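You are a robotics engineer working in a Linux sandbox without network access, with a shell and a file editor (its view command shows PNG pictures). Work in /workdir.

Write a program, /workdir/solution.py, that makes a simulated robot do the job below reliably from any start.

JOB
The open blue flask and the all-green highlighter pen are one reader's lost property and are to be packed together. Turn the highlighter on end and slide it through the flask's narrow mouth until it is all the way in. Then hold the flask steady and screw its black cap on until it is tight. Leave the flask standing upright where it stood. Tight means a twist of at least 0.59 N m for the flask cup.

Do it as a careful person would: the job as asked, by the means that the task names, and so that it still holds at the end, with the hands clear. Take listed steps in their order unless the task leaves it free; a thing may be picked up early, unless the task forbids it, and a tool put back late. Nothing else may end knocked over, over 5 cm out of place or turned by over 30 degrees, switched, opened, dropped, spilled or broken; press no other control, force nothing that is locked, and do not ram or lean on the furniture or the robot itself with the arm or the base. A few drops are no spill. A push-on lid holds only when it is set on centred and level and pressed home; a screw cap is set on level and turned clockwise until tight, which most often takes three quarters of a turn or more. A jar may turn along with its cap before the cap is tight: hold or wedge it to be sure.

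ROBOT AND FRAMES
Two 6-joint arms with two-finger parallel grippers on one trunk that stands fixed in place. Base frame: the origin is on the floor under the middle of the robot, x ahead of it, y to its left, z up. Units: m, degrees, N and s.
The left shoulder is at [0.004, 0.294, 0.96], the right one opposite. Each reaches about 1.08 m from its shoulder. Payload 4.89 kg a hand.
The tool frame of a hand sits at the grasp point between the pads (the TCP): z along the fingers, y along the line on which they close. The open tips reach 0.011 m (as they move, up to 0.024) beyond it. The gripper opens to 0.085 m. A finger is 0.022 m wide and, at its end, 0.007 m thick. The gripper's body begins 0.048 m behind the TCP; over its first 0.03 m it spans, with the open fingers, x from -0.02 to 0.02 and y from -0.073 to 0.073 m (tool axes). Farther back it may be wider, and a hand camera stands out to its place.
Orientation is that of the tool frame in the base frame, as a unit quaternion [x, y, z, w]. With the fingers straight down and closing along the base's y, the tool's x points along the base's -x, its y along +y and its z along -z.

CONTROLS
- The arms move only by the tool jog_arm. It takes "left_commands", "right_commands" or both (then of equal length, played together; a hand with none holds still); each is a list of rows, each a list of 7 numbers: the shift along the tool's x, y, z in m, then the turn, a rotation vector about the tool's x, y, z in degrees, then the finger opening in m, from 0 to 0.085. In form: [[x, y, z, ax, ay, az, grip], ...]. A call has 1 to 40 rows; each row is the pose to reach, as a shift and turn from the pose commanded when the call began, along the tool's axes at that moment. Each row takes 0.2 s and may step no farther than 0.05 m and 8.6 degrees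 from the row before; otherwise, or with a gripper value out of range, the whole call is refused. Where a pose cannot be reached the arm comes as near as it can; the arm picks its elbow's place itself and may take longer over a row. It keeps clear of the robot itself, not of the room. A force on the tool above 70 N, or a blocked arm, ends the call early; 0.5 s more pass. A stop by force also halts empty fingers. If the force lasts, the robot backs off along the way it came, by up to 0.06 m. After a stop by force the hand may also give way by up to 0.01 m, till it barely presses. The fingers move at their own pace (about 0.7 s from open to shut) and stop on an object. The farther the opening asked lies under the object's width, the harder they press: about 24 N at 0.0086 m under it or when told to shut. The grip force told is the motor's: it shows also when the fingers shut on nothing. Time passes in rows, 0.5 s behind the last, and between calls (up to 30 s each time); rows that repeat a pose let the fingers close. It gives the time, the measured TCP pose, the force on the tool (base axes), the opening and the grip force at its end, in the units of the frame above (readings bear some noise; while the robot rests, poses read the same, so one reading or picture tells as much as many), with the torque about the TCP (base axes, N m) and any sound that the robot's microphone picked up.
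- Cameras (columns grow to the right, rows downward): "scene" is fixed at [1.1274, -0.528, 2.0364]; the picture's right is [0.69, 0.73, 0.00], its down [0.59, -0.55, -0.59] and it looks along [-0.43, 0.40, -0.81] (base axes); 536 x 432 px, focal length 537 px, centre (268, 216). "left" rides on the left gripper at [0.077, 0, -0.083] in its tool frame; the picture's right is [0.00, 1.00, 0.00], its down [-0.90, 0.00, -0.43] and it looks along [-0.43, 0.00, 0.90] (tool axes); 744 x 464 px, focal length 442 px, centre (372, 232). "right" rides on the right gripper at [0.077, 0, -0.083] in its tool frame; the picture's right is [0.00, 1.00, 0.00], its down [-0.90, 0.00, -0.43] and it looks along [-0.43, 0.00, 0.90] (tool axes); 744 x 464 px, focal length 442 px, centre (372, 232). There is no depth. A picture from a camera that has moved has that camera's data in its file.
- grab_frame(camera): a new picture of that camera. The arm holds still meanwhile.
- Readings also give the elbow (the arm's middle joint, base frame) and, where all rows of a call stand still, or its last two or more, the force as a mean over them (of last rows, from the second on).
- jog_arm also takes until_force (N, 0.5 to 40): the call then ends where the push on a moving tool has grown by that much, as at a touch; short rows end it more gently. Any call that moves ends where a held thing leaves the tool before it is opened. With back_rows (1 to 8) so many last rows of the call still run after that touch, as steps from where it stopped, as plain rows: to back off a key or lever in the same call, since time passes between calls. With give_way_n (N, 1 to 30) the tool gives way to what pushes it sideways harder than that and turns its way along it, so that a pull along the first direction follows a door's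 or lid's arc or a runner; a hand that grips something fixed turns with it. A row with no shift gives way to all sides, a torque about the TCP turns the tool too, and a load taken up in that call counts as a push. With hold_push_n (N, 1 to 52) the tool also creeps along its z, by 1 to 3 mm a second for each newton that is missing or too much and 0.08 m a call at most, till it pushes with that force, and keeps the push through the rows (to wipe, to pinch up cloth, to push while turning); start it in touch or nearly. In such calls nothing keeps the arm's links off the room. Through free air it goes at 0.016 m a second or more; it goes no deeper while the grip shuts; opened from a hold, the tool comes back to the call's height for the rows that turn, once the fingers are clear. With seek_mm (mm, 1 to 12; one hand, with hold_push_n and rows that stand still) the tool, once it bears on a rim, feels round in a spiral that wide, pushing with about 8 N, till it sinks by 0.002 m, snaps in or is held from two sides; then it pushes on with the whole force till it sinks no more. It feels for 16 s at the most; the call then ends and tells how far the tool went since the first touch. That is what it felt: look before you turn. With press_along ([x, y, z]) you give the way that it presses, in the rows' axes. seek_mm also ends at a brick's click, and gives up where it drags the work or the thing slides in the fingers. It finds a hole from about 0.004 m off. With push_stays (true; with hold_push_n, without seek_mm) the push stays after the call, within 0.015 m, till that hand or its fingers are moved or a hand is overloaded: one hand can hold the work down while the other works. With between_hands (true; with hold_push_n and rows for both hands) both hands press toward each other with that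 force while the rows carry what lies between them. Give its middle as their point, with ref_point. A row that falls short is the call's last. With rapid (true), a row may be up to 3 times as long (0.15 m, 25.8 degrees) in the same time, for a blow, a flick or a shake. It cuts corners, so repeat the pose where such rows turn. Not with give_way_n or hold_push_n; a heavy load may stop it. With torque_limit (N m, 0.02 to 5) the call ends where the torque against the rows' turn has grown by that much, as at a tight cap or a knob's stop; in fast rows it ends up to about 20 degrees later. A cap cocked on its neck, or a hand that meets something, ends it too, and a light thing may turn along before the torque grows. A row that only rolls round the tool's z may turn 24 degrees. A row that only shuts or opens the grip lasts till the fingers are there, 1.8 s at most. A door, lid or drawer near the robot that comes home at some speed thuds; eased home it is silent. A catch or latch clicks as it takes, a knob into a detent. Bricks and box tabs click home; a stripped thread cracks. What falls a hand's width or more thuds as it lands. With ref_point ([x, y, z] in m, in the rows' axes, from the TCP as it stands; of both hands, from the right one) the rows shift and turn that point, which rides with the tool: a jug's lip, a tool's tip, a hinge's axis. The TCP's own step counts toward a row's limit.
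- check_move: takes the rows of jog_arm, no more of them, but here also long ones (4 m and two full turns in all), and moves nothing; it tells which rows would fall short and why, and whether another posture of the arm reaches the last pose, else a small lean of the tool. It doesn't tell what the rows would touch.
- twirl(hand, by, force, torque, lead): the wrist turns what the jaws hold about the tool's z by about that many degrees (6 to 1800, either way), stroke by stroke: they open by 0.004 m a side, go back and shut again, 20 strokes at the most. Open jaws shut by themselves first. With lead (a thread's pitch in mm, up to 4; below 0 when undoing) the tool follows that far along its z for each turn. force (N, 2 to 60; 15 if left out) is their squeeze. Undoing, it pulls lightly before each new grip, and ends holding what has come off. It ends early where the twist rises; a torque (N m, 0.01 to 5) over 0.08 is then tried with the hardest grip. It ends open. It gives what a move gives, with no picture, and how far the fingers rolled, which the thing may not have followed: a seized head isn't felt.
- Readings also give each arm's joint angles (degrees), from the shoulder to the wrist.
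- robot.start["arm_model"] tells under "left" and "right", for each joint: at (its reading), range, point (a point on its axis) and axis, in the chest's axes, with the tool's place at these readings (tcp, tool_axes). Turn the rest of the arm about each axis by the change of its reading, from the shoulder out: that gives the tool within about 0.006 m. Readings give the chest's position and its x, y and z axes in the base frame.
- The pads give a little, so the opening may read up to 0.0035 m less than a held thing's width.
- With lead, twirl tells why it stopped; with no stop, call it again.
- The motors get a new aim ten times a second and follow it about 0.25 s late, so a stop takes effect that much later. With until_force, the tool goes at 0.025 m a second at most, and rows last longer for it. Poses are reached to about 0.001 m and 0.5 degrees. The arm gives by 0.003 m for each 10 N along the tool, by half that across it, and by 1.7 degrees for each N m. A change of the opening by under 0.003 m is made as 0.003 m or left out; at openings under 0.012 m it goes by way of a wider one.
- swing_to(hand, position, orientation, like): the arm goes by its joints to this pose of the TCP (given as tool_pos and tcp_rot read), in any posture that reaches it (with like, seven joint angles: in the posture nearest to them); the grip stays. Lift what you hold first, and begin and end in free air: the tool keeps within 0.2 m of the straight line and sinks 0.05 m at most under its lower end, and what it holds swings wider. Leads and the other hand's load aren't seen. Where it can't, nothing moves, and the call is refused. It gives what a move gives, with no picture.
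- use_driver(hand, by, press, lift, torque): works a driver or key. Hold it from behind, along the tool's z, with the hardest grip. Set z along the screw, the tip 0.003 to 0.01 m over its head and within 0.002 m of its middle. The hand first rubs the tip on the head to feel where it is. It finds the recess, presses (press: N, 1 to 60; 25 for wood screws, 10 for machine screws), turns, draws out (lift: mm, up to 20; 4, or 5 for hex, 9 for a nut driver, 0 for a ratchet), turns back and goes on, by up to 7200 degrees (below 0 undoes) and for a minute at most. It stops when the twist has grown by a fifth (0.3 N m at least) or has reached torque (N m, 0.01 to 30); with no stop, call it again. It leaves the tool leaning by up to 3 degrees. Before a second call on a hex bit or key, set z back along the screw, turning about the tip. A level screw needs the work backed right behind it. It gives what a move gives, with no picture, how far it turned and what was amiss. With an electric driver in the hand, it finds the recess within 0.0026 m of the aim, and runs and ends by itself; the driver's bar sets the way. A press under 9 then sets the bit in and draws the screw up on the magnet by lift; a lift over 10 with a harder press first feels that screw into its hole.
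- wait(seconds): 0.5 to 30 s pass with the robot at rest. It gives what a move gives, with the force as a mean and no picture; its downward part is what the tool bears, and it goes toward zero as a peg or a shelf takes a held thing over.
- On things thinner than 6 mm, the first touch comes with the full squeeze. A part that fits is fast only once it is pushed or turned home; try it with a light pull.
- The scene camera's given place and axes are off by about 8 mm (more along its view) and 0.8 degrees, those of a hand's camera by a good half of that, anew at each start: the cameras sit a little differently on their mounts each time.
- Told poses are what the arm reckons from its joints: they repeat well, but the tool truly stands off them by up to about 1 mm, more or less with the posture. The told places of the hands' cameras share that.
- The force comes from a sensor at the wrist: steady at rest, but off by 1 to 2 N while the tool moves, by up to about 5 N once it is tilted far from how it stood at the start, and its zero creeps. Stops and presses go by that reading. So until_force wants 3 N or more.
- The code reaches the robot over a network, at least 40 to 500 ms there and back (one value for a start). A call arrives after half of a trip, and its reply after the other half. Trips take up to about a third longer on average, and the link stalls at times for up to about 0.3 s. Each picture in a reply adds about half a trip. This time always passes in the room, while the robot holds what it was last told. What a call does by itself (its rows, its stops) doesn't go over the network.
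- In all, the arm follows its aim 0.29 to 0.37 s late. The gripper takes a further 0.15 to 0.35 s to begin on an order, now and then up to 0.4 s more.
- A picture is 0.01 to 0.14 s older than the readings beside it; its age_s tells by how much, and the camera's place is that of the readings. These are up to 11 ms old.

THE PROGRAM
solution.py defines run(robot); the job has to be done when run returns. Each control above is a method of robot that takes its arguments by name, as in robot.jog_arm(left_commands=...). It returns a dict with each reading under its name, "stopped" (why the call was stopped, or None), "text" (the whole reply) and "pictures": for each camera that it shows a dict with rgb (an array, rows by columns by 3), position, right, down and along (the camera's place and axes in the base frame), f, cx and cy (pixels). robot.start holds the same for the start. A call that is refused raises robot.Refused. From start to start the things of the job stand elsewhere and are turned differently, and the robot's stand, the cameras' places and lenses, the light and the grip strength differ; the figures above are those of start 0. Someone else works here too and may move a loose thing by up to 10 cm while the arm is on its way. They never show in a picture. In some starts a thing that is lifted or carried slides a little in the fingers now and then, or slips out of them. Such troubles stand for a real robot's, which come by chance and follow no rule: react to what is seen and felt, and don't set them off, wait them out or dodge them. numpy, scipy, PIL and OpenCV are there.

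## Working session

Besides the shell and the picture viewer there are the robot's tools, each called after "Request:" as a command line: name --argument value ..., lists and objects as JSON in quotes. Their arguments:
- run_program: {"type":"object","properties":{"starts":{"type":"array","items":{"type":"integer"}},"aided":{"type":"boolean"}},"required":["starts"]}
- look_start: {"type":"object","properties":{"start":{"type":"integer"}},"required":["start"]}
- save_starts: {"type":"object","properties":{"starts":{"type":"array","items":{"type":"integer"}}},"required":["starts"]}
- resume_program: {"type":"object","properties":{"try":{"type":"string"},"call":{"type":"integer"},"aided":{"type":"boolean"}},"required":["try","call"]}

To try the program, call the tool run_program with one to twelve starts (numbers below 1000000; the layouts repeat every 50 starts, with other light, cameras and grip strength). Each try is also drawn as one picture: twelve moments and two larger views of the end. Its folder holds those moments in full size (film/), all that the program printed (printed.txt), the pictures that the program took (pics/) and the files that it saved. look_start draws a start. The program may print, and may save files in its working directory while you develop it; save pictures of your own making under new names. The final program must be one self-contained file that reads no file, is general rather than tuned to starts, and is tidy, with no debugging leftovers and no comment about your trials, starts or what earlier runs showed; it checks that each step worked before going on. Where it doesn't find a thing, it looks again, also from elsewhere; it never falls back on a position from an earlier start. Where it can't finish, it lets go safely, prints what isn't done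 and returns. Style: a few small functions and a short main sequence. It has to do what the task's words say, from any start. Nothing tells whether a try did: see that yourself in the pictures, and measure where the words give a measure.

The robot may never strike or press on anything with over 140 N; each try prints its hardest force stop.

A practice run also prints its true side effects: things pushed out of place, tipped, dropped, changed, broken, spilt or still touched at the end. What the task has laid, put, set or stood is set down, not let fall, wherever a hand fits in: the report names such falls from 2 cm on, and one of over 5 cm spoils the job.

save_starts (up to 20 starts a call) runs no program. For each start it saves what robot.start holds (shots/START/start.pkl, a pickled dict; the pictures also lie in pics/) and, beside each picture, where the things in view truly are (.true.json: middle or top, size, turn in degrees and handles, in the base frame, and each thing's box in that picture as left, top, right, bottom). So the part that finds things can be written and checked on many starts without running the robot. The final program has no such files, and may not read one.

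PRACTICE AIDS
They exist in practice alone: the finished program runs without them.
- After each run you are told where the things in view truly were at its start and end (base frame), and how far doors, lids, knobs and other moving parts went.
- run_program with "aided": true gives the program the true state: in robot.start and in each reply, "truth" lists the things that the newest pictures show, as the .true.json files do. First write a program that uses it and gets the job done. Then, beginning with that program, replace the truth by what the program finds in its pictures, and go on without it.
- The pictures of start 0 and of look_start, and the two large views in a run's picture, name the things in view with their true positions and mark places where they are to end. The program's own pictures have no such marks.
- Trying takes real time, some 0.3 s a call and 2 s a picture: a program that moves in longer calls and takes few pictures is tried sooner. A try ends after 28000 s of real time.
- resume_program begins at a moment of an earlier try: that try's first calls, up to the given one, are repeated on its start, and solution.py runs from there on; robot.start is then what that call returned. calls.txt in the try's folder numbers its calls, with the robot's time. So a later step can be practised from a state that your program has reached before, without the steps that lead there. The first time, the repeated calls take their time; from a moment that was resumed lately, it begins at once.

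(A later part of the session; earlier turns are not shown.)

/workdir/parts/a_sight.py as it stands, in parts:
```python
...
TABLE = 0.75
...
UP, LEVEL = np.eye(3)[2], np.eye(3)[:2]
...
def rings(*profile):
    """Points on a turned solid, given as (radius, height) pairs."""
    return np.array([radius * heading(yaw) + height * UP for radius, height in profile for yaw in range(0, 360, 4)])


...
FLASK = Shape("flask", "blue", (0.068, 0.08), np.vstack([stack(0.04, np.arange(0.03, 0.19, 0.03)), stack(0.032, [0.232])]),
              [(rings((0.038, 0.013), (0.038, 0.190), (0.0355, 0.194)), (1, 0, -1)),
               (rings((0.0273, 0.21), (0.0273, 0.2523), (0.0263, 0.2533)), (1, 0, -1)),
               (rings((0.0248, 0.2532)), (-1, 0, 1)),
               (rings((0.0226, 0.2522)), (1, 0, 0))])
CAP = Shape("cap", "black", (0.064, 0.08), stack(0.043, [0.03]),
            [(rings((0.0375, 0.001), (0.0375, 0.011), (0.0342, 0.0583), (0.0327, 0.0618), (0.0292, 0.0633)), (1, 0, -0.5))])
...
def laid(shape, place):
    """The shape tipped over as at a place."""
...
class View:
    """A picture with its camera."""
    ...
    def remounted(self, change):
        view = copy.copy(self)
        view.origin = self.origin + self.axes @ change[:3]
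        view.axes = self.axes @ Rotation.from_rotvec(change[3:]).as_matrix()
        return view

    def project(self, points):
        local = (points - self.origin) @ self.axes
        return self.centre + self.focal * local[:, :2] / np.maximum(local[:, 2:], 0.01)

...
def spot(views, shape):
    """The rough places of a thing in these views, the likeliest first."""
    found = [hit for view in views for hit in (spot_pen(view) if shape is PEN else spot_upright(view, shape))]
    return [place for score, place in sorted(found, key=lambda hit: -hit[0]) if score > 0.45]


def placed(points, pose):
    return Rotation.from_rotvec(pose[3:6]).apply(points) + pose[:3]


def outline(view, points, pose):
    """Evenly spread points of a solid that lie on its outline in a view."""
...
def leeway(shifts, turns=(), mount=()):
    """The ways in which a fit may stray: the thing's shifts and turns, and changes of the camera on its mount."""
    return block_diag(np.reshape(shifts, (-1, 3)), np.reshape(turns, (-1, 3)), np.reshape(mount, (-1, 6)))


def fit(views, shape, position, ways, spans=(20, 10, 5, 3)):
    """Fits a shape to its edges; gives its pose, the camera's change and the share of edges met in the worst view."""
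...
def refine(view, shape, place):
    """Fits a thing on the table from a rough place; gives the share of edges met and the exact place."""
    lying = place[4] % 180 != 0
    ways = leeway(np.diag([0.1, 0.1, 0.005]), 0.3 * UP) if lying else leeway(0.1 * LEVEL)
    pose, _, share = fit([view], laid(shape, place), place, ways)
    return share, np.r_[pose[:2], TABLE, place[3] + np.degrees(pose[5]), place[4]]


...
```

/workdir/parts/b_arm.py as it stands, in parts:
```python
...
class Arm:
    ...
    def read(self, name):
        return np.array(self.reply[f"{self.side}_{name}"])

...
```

View /workdir/m.png

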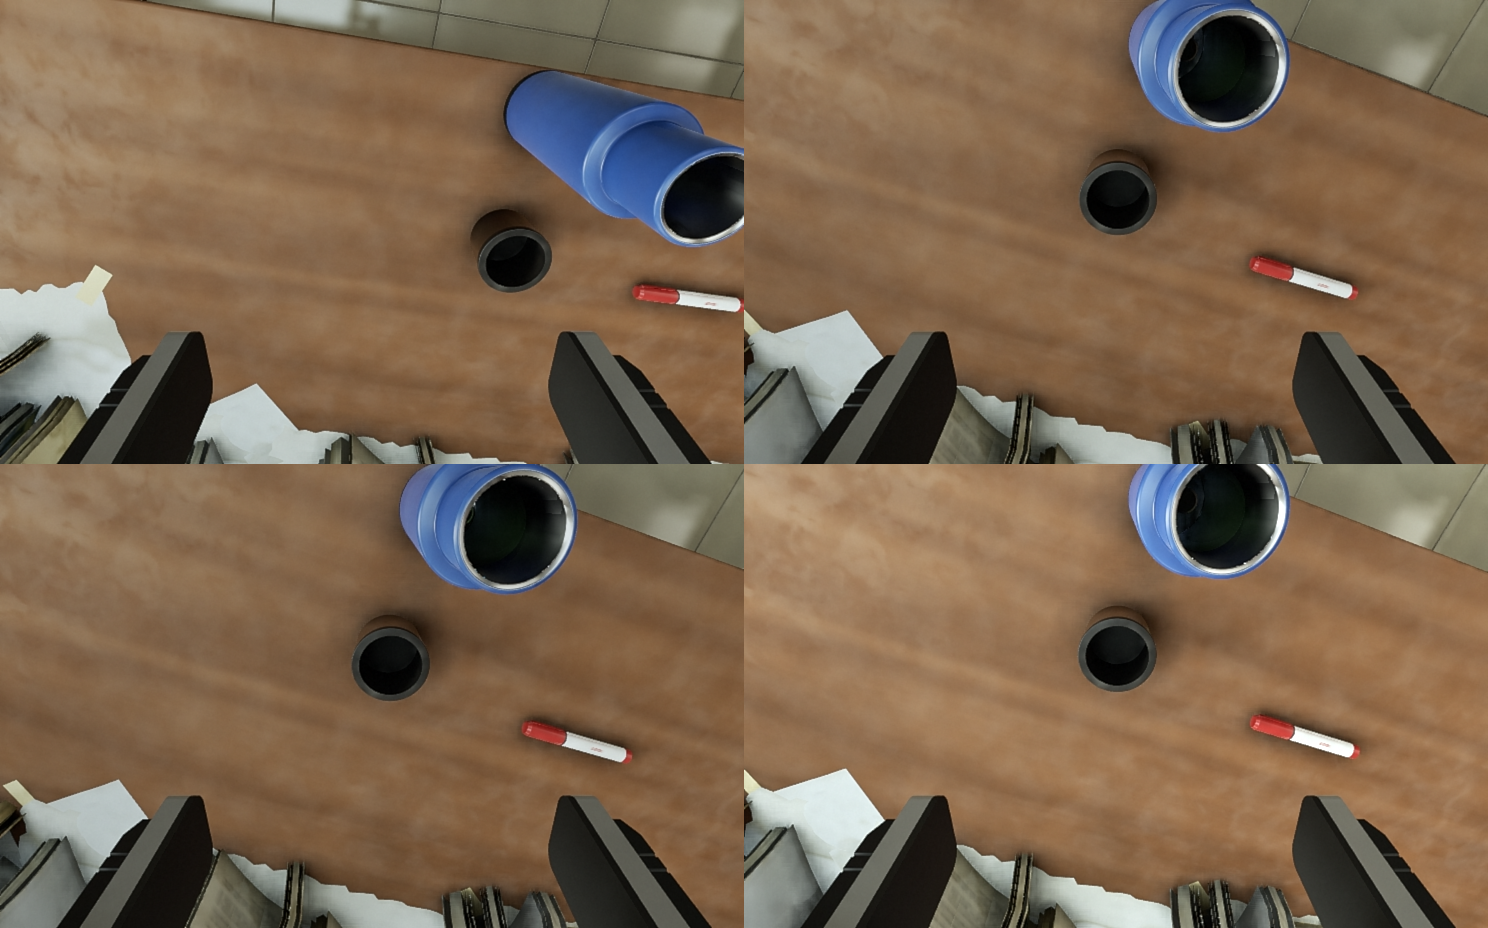

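```bash
cd /workdir && grep -hE "stage|down \[|seek|T held flask" runs/017_start{11,12,14,15,20}/notes.txt | cut -c1-150 | awk 'NR<=44'; python - <<'E'
import pickle
from PIL import Image
ims=[]
for s in (12,11,14):
    L=pickle.load(open(f'runs/017_start{s}/log.pkl','rb'))
    ims+=[l for l in L if l['tag'].endswith('set_cap_on')]
W=Image.new('RGB',(1488,928))
for i,l in enumerate(ims[:4]): W.paste(Image.fromarray(l['pic']['rgb']),((i%2)*744,(i//2)*464))
W.save('m.png')
E
```

```text
[78|148]   T held flask cup [0.2907 0.1249 1.6   ] tilt 0 pitch -0.0 z 0.783
[79|151]   T held flask cup [0.8709 0.356  3.802 ] tilt 1 pitch -0.1 z 0.841
[83|159] stage [ 0.275  -0.0441  0.75  ] 0.6208 [-0.0003  0.0022 -0.037 ] [-0.7686 -1.3917  0.    ] 0.2917
[86|166] down [ 0.      0.0005 -0.0008]
[93|185]   T held flask cup [-0.2229  0.0172  0.2   ] tilt 0 pitch -0.0 z 0.986
[123|236]   T held flask cup [-0.0578 -0.1169  3.4004] tilt 0 pitch -0.0 z 0.983
[131|247]   T held flask cup [-0.9877  0.1659  0.9985] tilt 0 pitch 0.0 z 0.982
[132|248]   T held flask cup [-1.4085  0.2334 -1.1923] tilt 0 pitch 0.4 z 0.982
[133|250]   T held flask cup [-0.8453 -0.4214 -2.993 ] tilt 0 pitch 0.3 z 0.982
[73|147]   T held flask cup [-0.1091  0.3935  2.0008] tilt 0 pitch -0.1 z 0.783
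[74|149]   T held flask cup [ 0.2935  0.1268 61.0995] tilt 0 pitch 0.1 z 0.783
[108|224]   T held flask cup [0.8885 0.2596 0.8962] tilt 0 pitch 0.2 z 0.783
[109|227]   T held flask cup [ 0.838  -0.2673  8.1967] tilt 0 pitch 0.2 z 0.836
[111|230]   T held flask cup [ 0.7193  0.2247 11.197 ] tilt 0 pitch 0.2 z 1.088
[112|234]   T held flask cup [ 0.5412 -0.19   13.8972] tilt 0 pitch 0.3 z 1.085
[113|234] stage [ 0.6193 -0.0501  0.75  ] 0.6667 [-0.0045 -0.0015 -0.0341] [-0.2418 -1.289   0.    ] 0.1667
[116|238] down [-0.0008 -0.0002  0.062 ]
[117|246] seek [-0.0026 -0.0008  0.012 ]
[118|247] down [-0.0027 -0.0008  0.012 ]
[156|333]   T held flask cup [ 0.1354 -0.0408  1.1   ] tilt 0 pitch 0.0 z 0.783
[159|339]   T held flask cup [-0.6552  0.0202  6.3016] tilt 1 pitch 0.1 z 1.094
[161|342] stage [ 0.6189 -0.0493  0.75  ] 0.6729 [-0.0017  0.0001 -0.0337] [-0.5591 -1.365   0.    ] 0.1667
[164|347] down [ 0.0005 -0.0001  0.0542]
[165|353] seek [-0.0005  0.0006  0.004 ]
[166|354] down [-0.0006  0.0006  0.004 ]
[173|370]   T held flask cup [1.1992 0.0452 0.4999] tilt 0 pitch -0.0 z 0.986
[203|422]   T held flask cup [ 0.1152 -0.1805  3.8005] tilt 0 pitch 0.1 z 0.983
[214|438]   T held flask cup [0.2788 0.4993 1.2973] tilt 0 pitch -0.1 z 0.982
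[181|326]   T held flask cup [-0.953   0.4973  1.5048] tilt 0 pitch 0.3 z 0.783
[186|335] stage [ 0.289  -0.1208  0.75  ] 0.7208 [-0.0001 -0.0005 -0.0357] [-0.1909 -0.2411  0.    ] 0.2667
[189|342] down [ 0.0001  0.0002 -0.0024]
[196|360]   T held flask cup [-0.5669 -0.7281  0.1961] tilt 0 pitch -0.1 z 0.986
[226|409]   T held flask cup [ 0.179  -0.3785  3.3992] tilt 0 pitch 0.0 z 0.983
[235|421]   T held flask cup [0.6345 0.2742 1.6038] tilt 0 pitch -0.5 z 0.982
[98|198]   T held flask cup [-0.7264 -0.3036  1.01  ] tilt 0 pitch -20.2 z 0.783
[103|207] stage [ 0.3785 -0.0077  0.75  ] 0.7458 [ 0.001   0.0002 -0.0342] [ 0.2161 -0.4275  0.    ] 0.3083
[106|214] down [ 0.0001 -0.0003 -0.001 ]
[113|231]   T held flask cup [-0.5073 -0.0518  0.0032] tilt 0 pitch 0.4 z 0.986
[143|283]   T held flask cup [-0.7846  0.1614  3.7011] tilt 0 pitch 0.0 z 0.983
[100|193]   T held flask cup [-0.5668  0.1457  0.9151] tilt 0 pitch -10.1 z 0.783
[105|203] stage [ 0.2177 -0.0847  0.75  ] 0.7896 [-0.0005 -0.0013 -0.0345] [ 0.3383 -0.2453  0.    ] 0.2
[107|207]   T held flask cup [-2.2863 -0.215   0.7117] tilt 0 pitch -10.1 z 1.047
[108|210] down [-0.0001  0.0004 -0.0013]
[115|230]   T held flask cup [0.2202 0.7493 0.0021] tilt 0 pitch -0.1 z 0.986
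```

View /workdir/m.png

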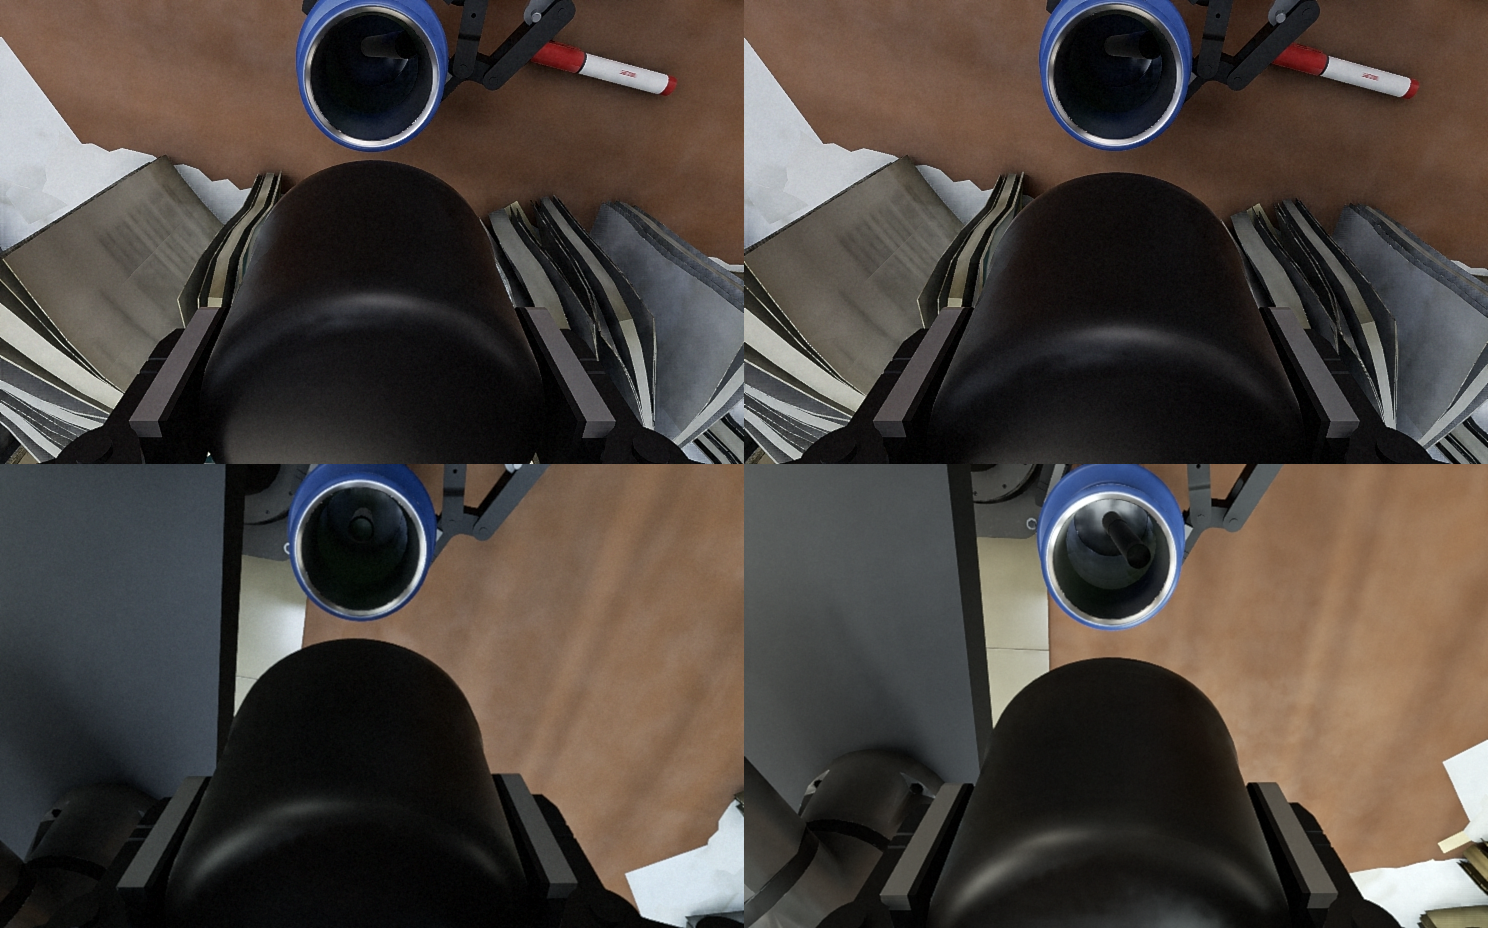

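```bash
cd /workdir && cat > tstage.py <<'E'
import pickle,glob,numpy as np
np.set_printoptions(precision=1,suppress=True,linewidth=200)
def note(*a): pass
exec(open('parts/a_sight.py').read())
for d in sorted(glob.glob('runs/01[6-9]_*')+glob.glob('runs/02*')):
    try: L=pickle.load(open(d+'/log.pkl','rb'))
    except: continue
    for l in L:
        if not l['tag'].endswith('set_cap_on'): continue
        v=View(l['pic']).remounted(l['mount']); T={t['name']:np.array(t['centre']) for t in l['truth'] or []}
        if 'flask cup' not in T: continue
        tcp=np.array(l['reply']['right_tool_pos']); R=Rotation.from_quat(l['reply']['right_tcp_rot']).as_matrix()
        s,f=refine(v,FLASK,np.r_[T['vacuum flask'][:2],TABLE,0,0])
        g=tcp-0.034*UP
        true=(T['vacuum flask']-T['flask cup'])*[1,1,0]
        out=[((f[:3]-g)*[1,1,0]-true)@R*1000]
        for lat in (0.004,0.001,0.0005):
            c,_,cs=fit([v],CAP,g,leeway([0.02*UP,*(lat*LEVEL)]),(40,20,10,5,3))
            out.append(np.r_[(((f[:3]-c[:3])*[1,1,0]-true)@R*1000)[:2],(c[2]+0.033-T['flask cup'][2])*1000,cs*100])
        print(d[5:],out[0][:2],*out[1:],'slide',round((tcp[2]-T['flask cup'][2])*1000-1))
E
OMP_NUM_THREADS=1 python tstage.py
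```

```text
016_start0 [1.6 0.3] [ 1.6  0.1 -2.4 35.8] [ 1.6  0.1 -2.4 35. ] [ 1.6  0.1 -2.4 35. ] slide 5
016_start1 [ 0.5 -0.3] [-1.5  0.1 10.  26.7] [ 0.4 -0.1 -1.7 32.5] [ 0.4 -0.1 -1.7 32.5] slide 1
016_start10 [ 0.4 -0.7] [ 0.2 -0.4 -1.  30. ] [ 0.3 -0.4 -1.1 30. ] [ 0.3 -0.4 -1.2 30. ] slide 1
016_start2 [-0.1 -0. ] [ 0.2 -0.3 -1.4 30. ] [ 0.1 -0.3 -1.2 30. ] [ 0.  -0.3 -0.9 30. ] slide 1
016_start4 [-0.1 -0. ] [ 1.1 -0.1 -3.  33.3] [ 0.7 -0.1 -2.1 30.8] [ 0.1 -0.1 -0.7 25.8] slide 3
016_start5 [-0.1 -0.2] [-0.7  0.  -0.8 31.7] [-0.6 -0.  -1.  32.5] [-0.3 -0.1 -1.4 31.7] slide 0
016_start6 [-1.3  0.1] [-0.9  0.1 -2.6 22.5] [-0.9  0.  -2.2 30.8] [-1.   0.  -1.6 28.3] slide -1
016_start7 [-0.6  0. ] [-2.3 -0.7  8.3 25. ] [-1.3  0.4  3.1 21.7] [-0.4 -0.  -2.1 30. ] slide 0
016_start8 [ 0.1 -0.3] [-0.5 -0.3 -1.  30. ] [-0.3 -0.3 -1.7 30. ] [-0.1 -0.3 -2.4 29.2] slide 0
016_start9 [-0.5 -0.6] [-1.1  0.   0.7 30.8] [-1.  -0.1  2.6 26.7] [-0.7 -0.3  4.9 15.8] slide 0
017_start11 [1.6 1.4] [-0.5  1.5 -0.7 27.5] [ 1.1  1.3 -5.6 20.8] [ 1.4  1.3 -6.6 20. ] slide 3
017_start12 [ 1.1 -0.1] [-4.4  0.4 15.  17.5] [ 0.9  0.  -4.  26.7] [ 1.  -0.1 -4.5 34.2] slide 13
017_start12 [-0.2 -0.1] [-4.1  0.4 12.2 17.5] [ 0.1  0.2 -1.7 26.7] [ 0.1  0.1 -1.5 26.7] slide 5
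017_start14 [-0.7 -0.4] [-0.1 -0.2 -1.6 26.7] [-0.2 -0.2 -1.2 26.7] [-0.4 -0.3 -0.5 25.8] slide 0
017_start15 [-0.2  0.4] [ 0.7  0.5  1.2 26.7] [ 0.7  0.5  1.8 25.8] [ 0.6  0.5  2.4 19.2] slide 0
017_start20 [-0.9  0.2] [-2.6  1.6 15.1 20. ] [-1.2 -0.   8.  15. ] [-1.1  0.   8.1 14.2] slide 1
017_start22 [-0.4  0.3] [-0.8  1.1  1.2 25. ] [-0.4  0.8  0.3 25.8] [-0.4  0.6  0.1 25. ] slide 0
017_start24 [0.8 0.9] [ 2.7  1.1 -3.9 38.3] [ 2.   1.  -2.4 25.8] [ 1.   0.6 -0.5 19.2] slide 5
```

```bash
cd /workdir && cat tplan.py; sed -n 1,200p kin.py | grep -n "def layout" -A22
```

```text
# kinematic dry run of the whole Job over all layouts, with perfect sight
import sys,pickle,time,kin,traceback,numpy as np
from multiprocessing import Pool
def note(*a): pass
exec(''.join(open(f'parts/{p}.py').read() for p in ('a_sight','b_arm','c_job')))
np.set_printoptions(precision=2,suppress=True,linewidth=220)
caps=pickle.load(open('caps.pkl','rb'))
class Fake:
    Refused=KeyboardInterrupt
    def __init__(s,d): s.start=dict(d,pictures={})
Arm.allowed=lambda s,p: True
W={}
def mv(s,*g,**k):
    path=path_through([s.pose,*g]); c=s.clearance(path,W['arms'][s.side=='left'].balls())
    if c<0: W['out']+=f' !move{c*1000:.0f}@{traceback.extract_stack()[-2].name}/{traceback.extract_stack()[-3].name}'; W['bad']=1
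    s.last=len(g); s.pose=np.array(g[-1],float); s.axes=tool_axes(*s.pose[3:])
    j=s.posture(s.pose[None])[0][0]; s.reply[f'{s.side}_joint angles']=np.r_[j[:2],0,j[2:]]; return True
Arm.move=mv
Arm.set_grip=lambda s,o: (setattr(s,'grip',o),s.reply.__setitem__(f'{s.side}_width',max(o,0.017 if s.side=='left' and s.pose[4]<0 else 0.074 if o==0 else 0)),1)[-1]
Arm.check_holds=lambda s,sh: None
class V:
    def greenness(s,p): W['g']+=1; return W['g']
Arm.look=lambda s: V()
measure=lambda v,sh: W[sh.name].copy()
refine=lambda v,sh,p: (1,p)
clutter_round=lambda *a: NO_BALLS
fit=lambda views,sh,pos,*a: (np.r_[pos[:3],0,0,0],np.zeros(6),1)
Job.screw_stroke=lambda s: (s.regrip_cap(),s.right.move(s.right.pose-[0,0,0,300,0]),True)[-1]
_go=Arm.go
def go(A,options,obs,w,cl):
    tag=[f.name for f in traceback.extract_stack() if f.name not in('go','approach','grasp','pick_up','over_flask','find')][-1]
    try: p=_go(A,options,obs,w,cl)
    except Trouble: W['out']+=f' {tag}(FAIL)'; W['bad']=1; raise
    room=A.clearance(path_through([p[0],*p]),w)
    if room<0.012 and 'G' in who: W['bad']=1
    if tag not in('park','look_down_on','calibrate','watch_flask') or room<0.015: W['out']+=f' {tag[:8]}({p[0][3]-A.outward(p[0]):.0f},{p[0][4]:.0f}'+(f',gap{room*1000:.0f}' if room<0.025 else '')+(',hub' if A.last==4 else '')+')'
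    return p
Arm.go=go
mag=float(sys.argv[2]); who=sys.argv[3] if len(sys.argv)>3 else 'PC'
def one(s):
    rng=np.random.default_rng(int(sys.argv[1])*100+s)
    d,th=kin.layout(s); F=np.r_[th['vacuum flask']['centre'][:2],TABLE,0,0]; P=np.r_[th['highlighter']['centre'][:2],TABLE,th['highlighter']['yaw'],90]; C=np.r_[caps[s][:3],0,0]
    edge=max(C[0]-0.2,0.16)
    for n,X in (('F',F),('P',P),('C',C)):
        for _ in range(100 if mag and n in who else 0):
            Y=X[:3]+mag*heading(rng.uniform(0,360))
            if Y[0]>min(edge+0.05,X[0]) and all(apart(Y,Z)>0.1 for Z in (F,P,C) if Z is not X): X[:3]=Y; break
    if mag: P[3]=rng.uniform(-180,180)
    if 'S' in who: C[3:]=rng.uniform(0,360),94
    if 'U' in who: C[4]=180
    W.update(flask=F,highlighter=P,cap=C,g=0,bad=0,out=f'{s:2d} F{F[:2]}')
    job=Job(Fake(d)); job.places={k:W[k].copy() for k in('flask','cap','highlighter')}
    W['arms']=[job.left,job.right]; rel=job.release
    def release(arm):
        if arm is job.right and len(arm.load) and W['cap'][4]: W['cap'][3:]=(arm.pose[3]+(180 if arm.pose[4]>0 else 0),94) if W['cap'][4]==180 else (0,0)
        rel(arm)
    job.release=release
    try:
        for st in (job.get_bearings,job.pack_pen,job.cap_flask,job.screw_cap): st()
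    except Trouble as t: W['out']+=f' {t} P{P[[0,1,3]]} C{C[[0,1,3,4]]}'
    return W['bad'],W['out']
with Pool(4) as p:
    for bad,out in p.map(one,[int(a) for a in sys.argv[4:]] or range(50)):
        if bad or 'A' in who: print(out[:17],out[17:][-170:])
35:def layout(s):
36-    d=pickle.load(open(f'shots/{s}/start.pkl','rb')); th={}
37-    for c in ['scene','left','right']:
38-        for t in json.load(open(f'shots/{s}/pics/000_{c}.true.json'))['things']: th[t['name']]=t
39-    return d,th
```

```bash
cd /workdir && cat > tinv.py <<'E'
import pickle,glob,numpy as np
np.set_printoptions(precision=4,suppress=True,linewidth=200)
def note(*a): pass
exec(open('parts/a_sight.py').read())
L=pickle.load(open('runs/017_start13/log.pkl','rb'))
for l in L:
    n=int(l['tag'].split()[0])
    if n<130 or l['cam']!='right': continue
    v=View(l['pic']).remounted(l['mount']); T={t['name']:np.array(t['centre']) for t in l['truth'] or []}
    if 'flask cup' not in T: continue
    p=np.r_[T['flask cup'][:2],TABLE,0,0]
    out=[]
    for r in (0.028,0.029,0.0295,0.030,0.031):
        U=CAP._replace(contours=[(rings((0.0375,0.0623),(0.0375,0.052)),(1,0,-0.5)),(rings((r,0.063)),(1,1,1))])
        s,q=refine(v,U,p); out.append(s)
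    print(l['tag'][-30:],np.round(out,2),(q-p)[:2]*1000,[ (x-p)[:2]*1000 for x in spot([v],CAP)])
E
OMP_NUM_THREADS=1 python tinv.py | head -30
```

```text
stand_cap_up/find/look_down_on [0.43 0.68 0.9  0.89 0.9 ] [2.2011 1.482 ] [array([3.1352, 6.4759])]
stand_cap_up/find/look_down_on [0.57 0.72 0.87 0.97 0.78] [1.5371 0.5012] [array([9.5928, 3.4582])]
stand_cap_up/find/look_down_on [0.58 0.73 0.84 0.98 0.86] [1.6874 0.9114] [array([9.5851, 4.6268])]
stand_cap_up/find/look_down_on [0.52 0.72 0.87 0.97 0.82] [1.7506 0.5848] [array([9.5335, 3.3236])]
stand_cap_up/find/look_down_on [0.6  0.72 0.88 0.98 0.85] [1.6722 0.6766] [array([9.7163, 4.2154])]
168 find/leads/look_down_on [0.25 0.38 0.38 0.38 0.4 ] [ 2.0375 -1.4372] []
stand_cap_up/find/look_down_on [0.51 0.71 0.86 0.98 0.82] [1.7817 0.6276] [array([9.5582, 3.1932])]
stand_cap_up/find/look_down_on [0.56 0.72 0.85 0.97 0.84] [1.8343 0.798 ] [array([7.7961, 4.524 ])]
205 grasp/approach/see_again [0.24 0.24 0.24 0.25 0.53] [0.2805 4.4989] [array([0.1444, 5.8238])]
stand_cap_up/find/look_down_on [0.54 0.72 0.88 0.97 0.85] [1.7419 0.9741] [array([10.0322,  4.0129])]
stand_cap_up/find/look_down_on [0.57 0.72 0.84 0.97 0.83] [1.8958 0.991 ] [array([9.7455, 4.8286])]
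231 find/leads/look_down_on [0.27 0.37 0.37 0.39 0.4 ] [ 2.3887 -1.3185] []
stand_cap_up/find/look_down_on [0.55 0.72 0.86 0.98 0.86] [1.7381 0.854 ] [array([7.6939, 3.9665])]
262 grasp/approach/see_again [0.25 0.23 0.23 0.25 0.53] [0.4131 4.1679] [array([0.3118, 5.2886])]
```

```bash
cd /workdir && python - <<'E'
import pickle
from PIL import Image
L=pickle.load(open('runs/017_start13/log.pkl','rb'))
ims=[l for l in L if int(l['tag'].split()[0]) in (168,205)]
W=Image.new('RGB',(1488,464))
for i,l in enumerate(ims[:4]): W.paste(Image.fromarray(l['pic']['rgb']),((i%2)*744,(i//2)*464))
W.save('m.png')
E
```

```text
(no output)
```

View /workdir/m.png

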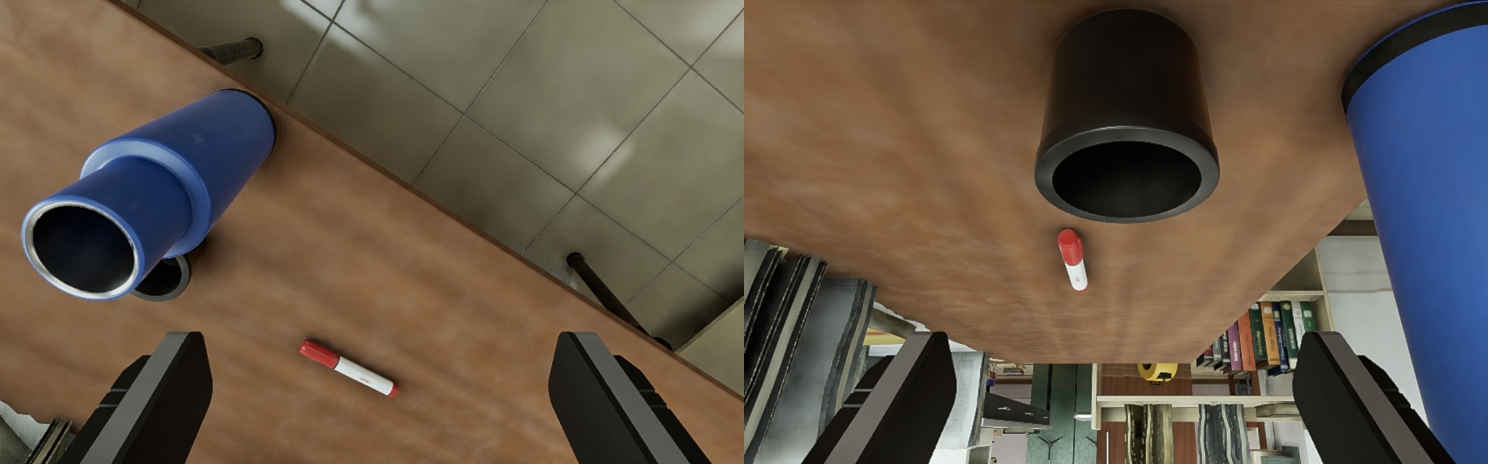

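```bash
cd /workdir && cat > tinv.py <<'E'
import pickle,glob,numpy as np
np.set_printoptions(precision=2,suppress=True,linewidth=200)
def note(*a): pass
exec(open('parts/a_sight.py').read())
def models():
    for outer in (rings((0.0375,0.0623),(0.0375,0.052)),laid(CAP,np.r_[0,0,0,0,180.])[4][0][0]):
        for mix in ((-0.4,0,1),(-0.7,0,1)):
            yield CAP._replace(contours=[(outer,(1,0,-0.5)),(rings((0.030,0.063)),mix)])
for d,a in (('017_start13',130),('017_start13',0),('017_start12',0),('017_start11',0),('017_start20',0)):
  L=pickle.load(open(f'runs/{d}/log.pkl','rb')); k=0
  for l in L:
    n=int(l['tag'].split()[0])
    if (n<a if a else n>118 and d=='017_start13') or l['cam']!='right' or not ('cap' in l['tag'] or 'see_again' in l['tag']): continue
    v=View(l['pic']).remounted(l['mount']); T={t['name']:np.array(t['centre']) for t in l['truth'] or []}
    if 'flask cup' not in T or T['flask cup'][2]>0.79: continue
    p=np.r_[T['flask cup'][:2],TABLE,0,0]
    sp=spot([v],CAP)
    if not sp or np.linalg.norm(v.origin-p[:3])>0.52: continue
    k+=1
    if k>10: break
    print(d,l['tag'][-22:],'up %.2f'%refine(v,CAP,sp[0])[0],*[np.r_[s,(q-p)[:2]*1000] for s,q in (refine(v,U,sp[0]) for U in models())])
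E
OMP_NUM_THREADS=1 python tinv.py | head -30
```

```text
017_start13 p_up/find/look_down_on up 0.32 [0.97 1.07 0.22] [0.97 1.07 0.22] [0.82 0.95 0.15] [0.82 0.94 0.15]
017_start13 p_up/find/look_down_on up 0.33 [0.97 1.27 0.63] [0.97 1.28 0.63] [0.82 1.12 0.57] [0.82 1.12 0.57]
017_start13 p_up/find/look_down_on up 0.32 [0.97 1.32 0.36] [0.97 1.31 0.35] [0.82 1.18 0.31] [0.82 1.17 0.3 ]
017_start13 p_up/find/look_down_on up 0.17 [0.98 1.24 0.36] [0.98 1.24 0.36] [0.84 1.11 0.29] [0.84 1.1  0.29]
017_start13 p_up/find/look_down_on up 0.35 [0.98 1.39 0.37] [0.98 1.37 0.38] [0.84 1.26 0.32] [0.84 1.24 0.32]
017_start13 p_up/find/look_down_on up 0.29 [0.97 1.43 0.51] [0.97 1.44 0.51] [0.83 1.28 0.43] [0.84 1.28 0.42]
017_start13 asp/approach/see_again up 0.17 [0.25 0.5  3.42] [0.26 0.48 3.41] [0.26 0.26 3.42] [0.26 0.27 3.41]
017_start13 p_up/find/look_down_on up 0.29 [0.97 1.31 0.71] [0.97 1.3  0.72] [0.82 1.18 0.66] [0.82 1.17 0.65]
017_start13 p_up/find/look_down_on up 0.30 [0.97 1.5  0.72] [0.97 1.5  0.72] [0.82 1.36 0.65] [0.82 1.36 0.64]
017_start13 p_up/find/look_down_on up 0.30 [0.98 1.33 0.59] [0.98 1.33 0.58] [0.82 1.19 0.53] [0.82 1.19 0.52]
017_start13 p_up/find/look_down_on up 0.97 [ 0.19 -4.72  2.05] [ 0.21 -5.62  0.25] [ 0.33 -5.03  0.25] [ 0.34 -5.11 -0.08]
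017_start13 asp/approach/see_again up 0.82 [ 0.17 -0.37  3.12] [ 0.11 -5.03  1.2 ] [ 0.19 -0.66  3.26] [ 0.12 -4.99  0.68]
017_start12 p_up/find/look_down_on up 0.94 [ 0.16 -6.   -1.86] [ 0.16 -6.26 -1.41] [ 0.3  -5.47 -2.24] [ 0.3  -5.52 -2.09]
017_start12 asp/approach/see_again up 0.85 [ 0.1   2.28 -2.61] [ 0.1  -5.89 -0.8 ] [ 0.17  0.26 -5.09] [ 0.11 -5.23 -1.9 ]
017_start12 p_up/find/look_down_on up 0.98 [ 0.17 -5.91 -2.18] [ 0.17 -5.89 -2.55] [ 0.32 -5.32 -2.69] [ 0.32 -5.33 -2.66]
017_start12 asp/approach/see_again up 0.85 [ 0.12  2.24 -1.57] [ 0.1  -5.76 -1.  ] [ 0.17  0.26 -5.22] [ 0.11 -5.16 -1.72]
017_start12 p_up/find/look_down_on up 0.94 [ 0.17 -5.61 -1.69] [ 0.18 -5.73 -2.39] [ 0.31 -4.87 -2.59] [ 0.3  -4.91 -2.49]
017_start12 asp/approach/see_again up 0.86 [ 0.13  2.35 -0.49] [ 0.11 -5.47 -0.9 ] [ 0.17  0.67 -5.32] [ 0.11 -5.09 -1.33]
017_start11 p_up/find/look_down_on up 0.93 [ 0.15 -5.56 -2.75] [ 0.13 -6.88 -1.63] [ 0.3  -5.11 -1.99] [ 0.29 -5.15 -1.73]
017_start11 asp/approach/see_again up 0.86 [0.1  2.45 1.27] [ 0.1  -5.89  0.06] [ 0.13  1.71 -0.72] [ 0.11 -5.67 -1.79]
017_start20 p_up/find/look_down_on up 0.95 [ 0.2  -4.95 -1.  ] [ 0.2  -5.39 -1.64] [ 0.32 -4.33 -2.1 ] [ 0.29 -4.33 -2.46]
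017_start20 asp/approach/see_again up 0.91 [0.2  2.03 0.49] [ 0.15 -4.34  1.85] [0.2  2.03 0.5 ] [ 0.15 -4.34  1.83]
```

```bash
cd /workdir && cat > tinv2.py <<'E'
import pickle,glob,numpy as np
from PIL import Image
np.set_printoptions(precision=2,suppress=True,linewidth=200)
def note(*a): pass
exec(open('parts/a_sight.py').read())
L=pickle.load(open(f'runs/017_start13/log.pkl','rb'))
U=CAP._replace(contours=[(rings((0.0375,0.0623),(0.0375,0.052)),(1,0,-0.5)),(rings((0.030,0.063)),(-0.4,0,1))])
for l in L:
    n=int(l['tag'].split()[0])
    if n not in (205,136,133): continue
    v=View(l['pic']).remounted(l['mount']); T={t['name']:np.array(t['centre']) for t in l['truth'] or []}
    p=np.r_[T['flask cup'][:2],TABLE,0,0]; sp=spot([v],CAP)[0]
    for z in (0.0001,0.002,0.005,0.02):
        pose,_,s=fit([v],U,sp,leeway(np.diag([0.1,0.1,z])))
        print(n,z,s,(pose[:3]-p[:3])*1000)
    if n==205:
        im=l['pic']['rgb'].copy()
        for c,_ in U.contours:
            for q in v.project(placed(outline(v,c,np.r_[p[:3],0,0,0]),np.r_[p[:3],0,0,0])): im[int(round(q[1])),int(round(q[0]))]=(0,255,0)
            for q in v.project(placed(outline(v,c,pose),pose)): im[int(round(q[1])),int(round(q[0]))]=(255,0,0)
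        Image.fromarray(im[0:260,250:520]).resize((1080,1040),0).save('m.png')
E
OMP_NUM_THREADS=1 python tinv2.py | head -30
```

```text
133 0.0001 0.8916666666666667 [1.86 1.19 0.  ]
133 0.002 0.8791666666666667 [1.62 0.97 0.45]
133 0.005 0.875 [1.37 0.75 0.92]
133 0.02 0.875 [1.26 0.65 1.13]
136 0.0001 0.9666666666666667 [1.07 0.22 0.  ]
136 0.002 0.9666666666666667 [0.95 0.17 0.29]
136 0.005 0.9666666666666667 [0.82 0.13 0.57]
136 0.02 0.9666666666666667 [0.76 0.11 0.71]
205 0.0001 0.25416666666666665 [0.49 3.39 0.02]
205 0.002 0.775 [ 0.37 -0.78  3.12]
205 0.005 0.7708333333333334 [ 0.38 -0.95  3.23]
205 0.02 0.7708333333333334 [ 0.38 -0.97  3.24]
```

View /workdir/m.png

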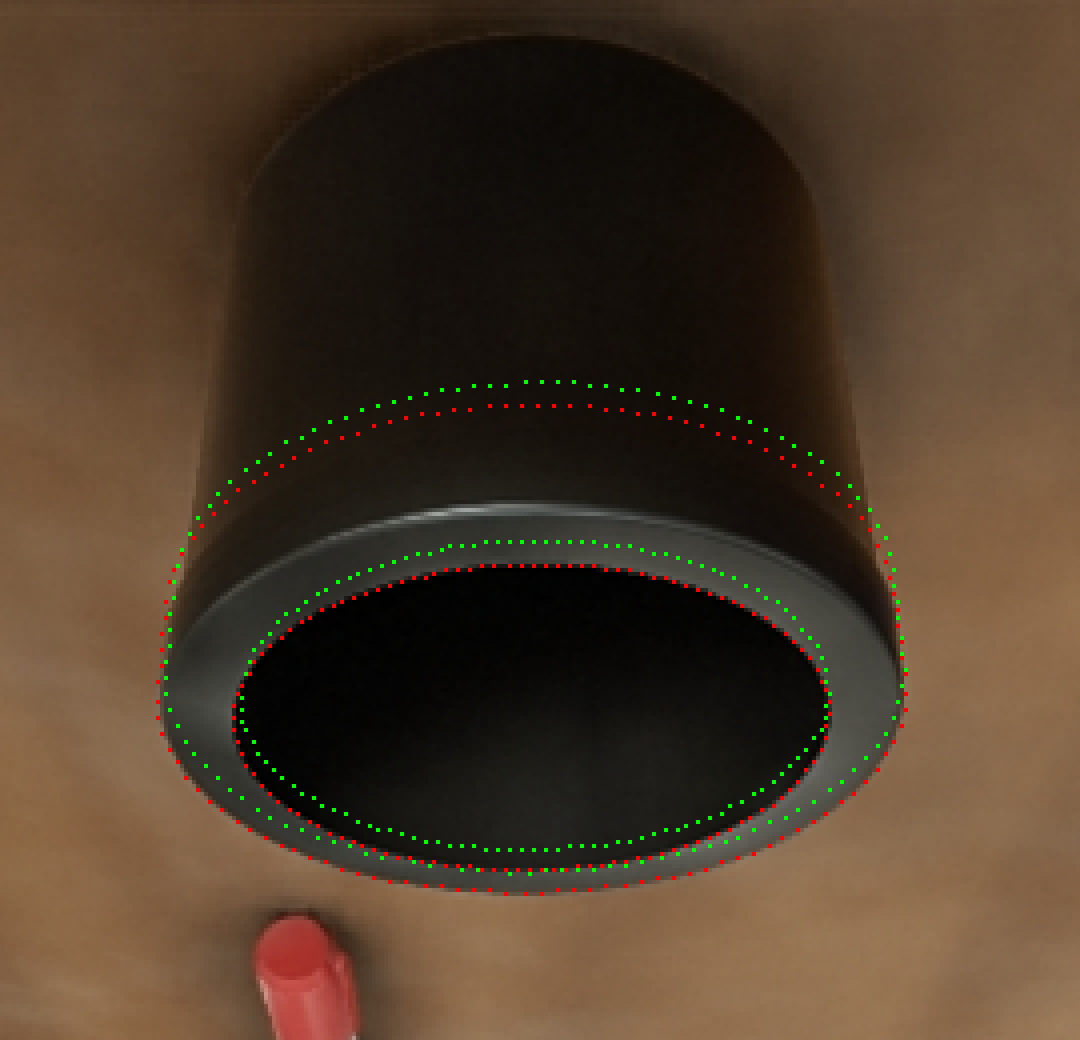

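```bash
cd /workdir && for d in runs/01[67]_*; do echo -n "$d: "; grep -A1 -m1 -E "unmoved flask" $d/notes.txt | cut -c1-32 | tr '\n' ' '; echo; done; python - <<'E'
import pickle
L=pickle.load(open('/workdir/runs/017_start13/log.pkl','rb'))
print({k:v for k,v in L[5]['reply'].items() if k not in('text','truth')}.keys())
E
grep -n "heard" parts/z_dev.py
```

```text
runs/016_start0: 
runs/016_start1: 
runs/016_start10: 
runs/016_start11: 
runs/016_start12: 
runs/016_start2: 
runs/016_start4: 
runs/016_start5: 
runs/016_start6: 
runs/016_start7: 
runs/016_start8: 
runs/016_start9: 
runs/017_start11: [44|84] unmoved flask 0.6104 [-0 [45|86] HEARD thud 
runs/017_start12: [40|80] unmoved flask 0.625 [0.  [41|82] HEARD thud 
runs/017_start13: [80|163] unmoved flask 0.6438 [0 [81|165] HEARD thud 
runs/017_start14: [41|80] unmoved flask 0.6167 [0. [42|83] HEARD thud 
runs/017_start15: [65|129] unmoved flask 0.6167 [- [66|132] HEARD thud 
runs/017_start17: [43|86] unmoved flask 0.6167 [0. [44|88] HEARD thud 
runs/017_start20: [64|124] unmoved flask 0.6083 [- [65|126] HEARD thud 
runs/017_start22: [41|85] unmoved flask 0.6104 [0. [42|88] HEARD thud 
runs/017_start24: [66|120] unmoved flask 0.6062 [  [67|122] HEARD thud 
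runs/017_start35: [43|87] unmoved flask 0.6104 [0. [44|90] HEARD thud 
runs/017_start37: 
runs/017_start45: [95|195] unmoved flask 0.6292 [0 [96|198] HEARD thud 
dict_keys(['stopped', 'time_s', 'left_tool_pos', 'left_tcp_rot', 'left_wrist_force', 'left_mean force', 'left_ft_torque', 'left_width', 'left_finger_force', 'left_joint angles', 'left_elbow', 'right_tool_pos', 'right_tcp_rot', 'right_wrist_force', 'right_mean force', 'right_ft_torque', 'right_width', 'right_finger_force', 'right_joint angles', 'right_elbow', "left joints allow a turn about the tool's z of", 'chest position', 'chest axes'])
18:        if r.get('heard'): note('HEARD', r['heard'])
```

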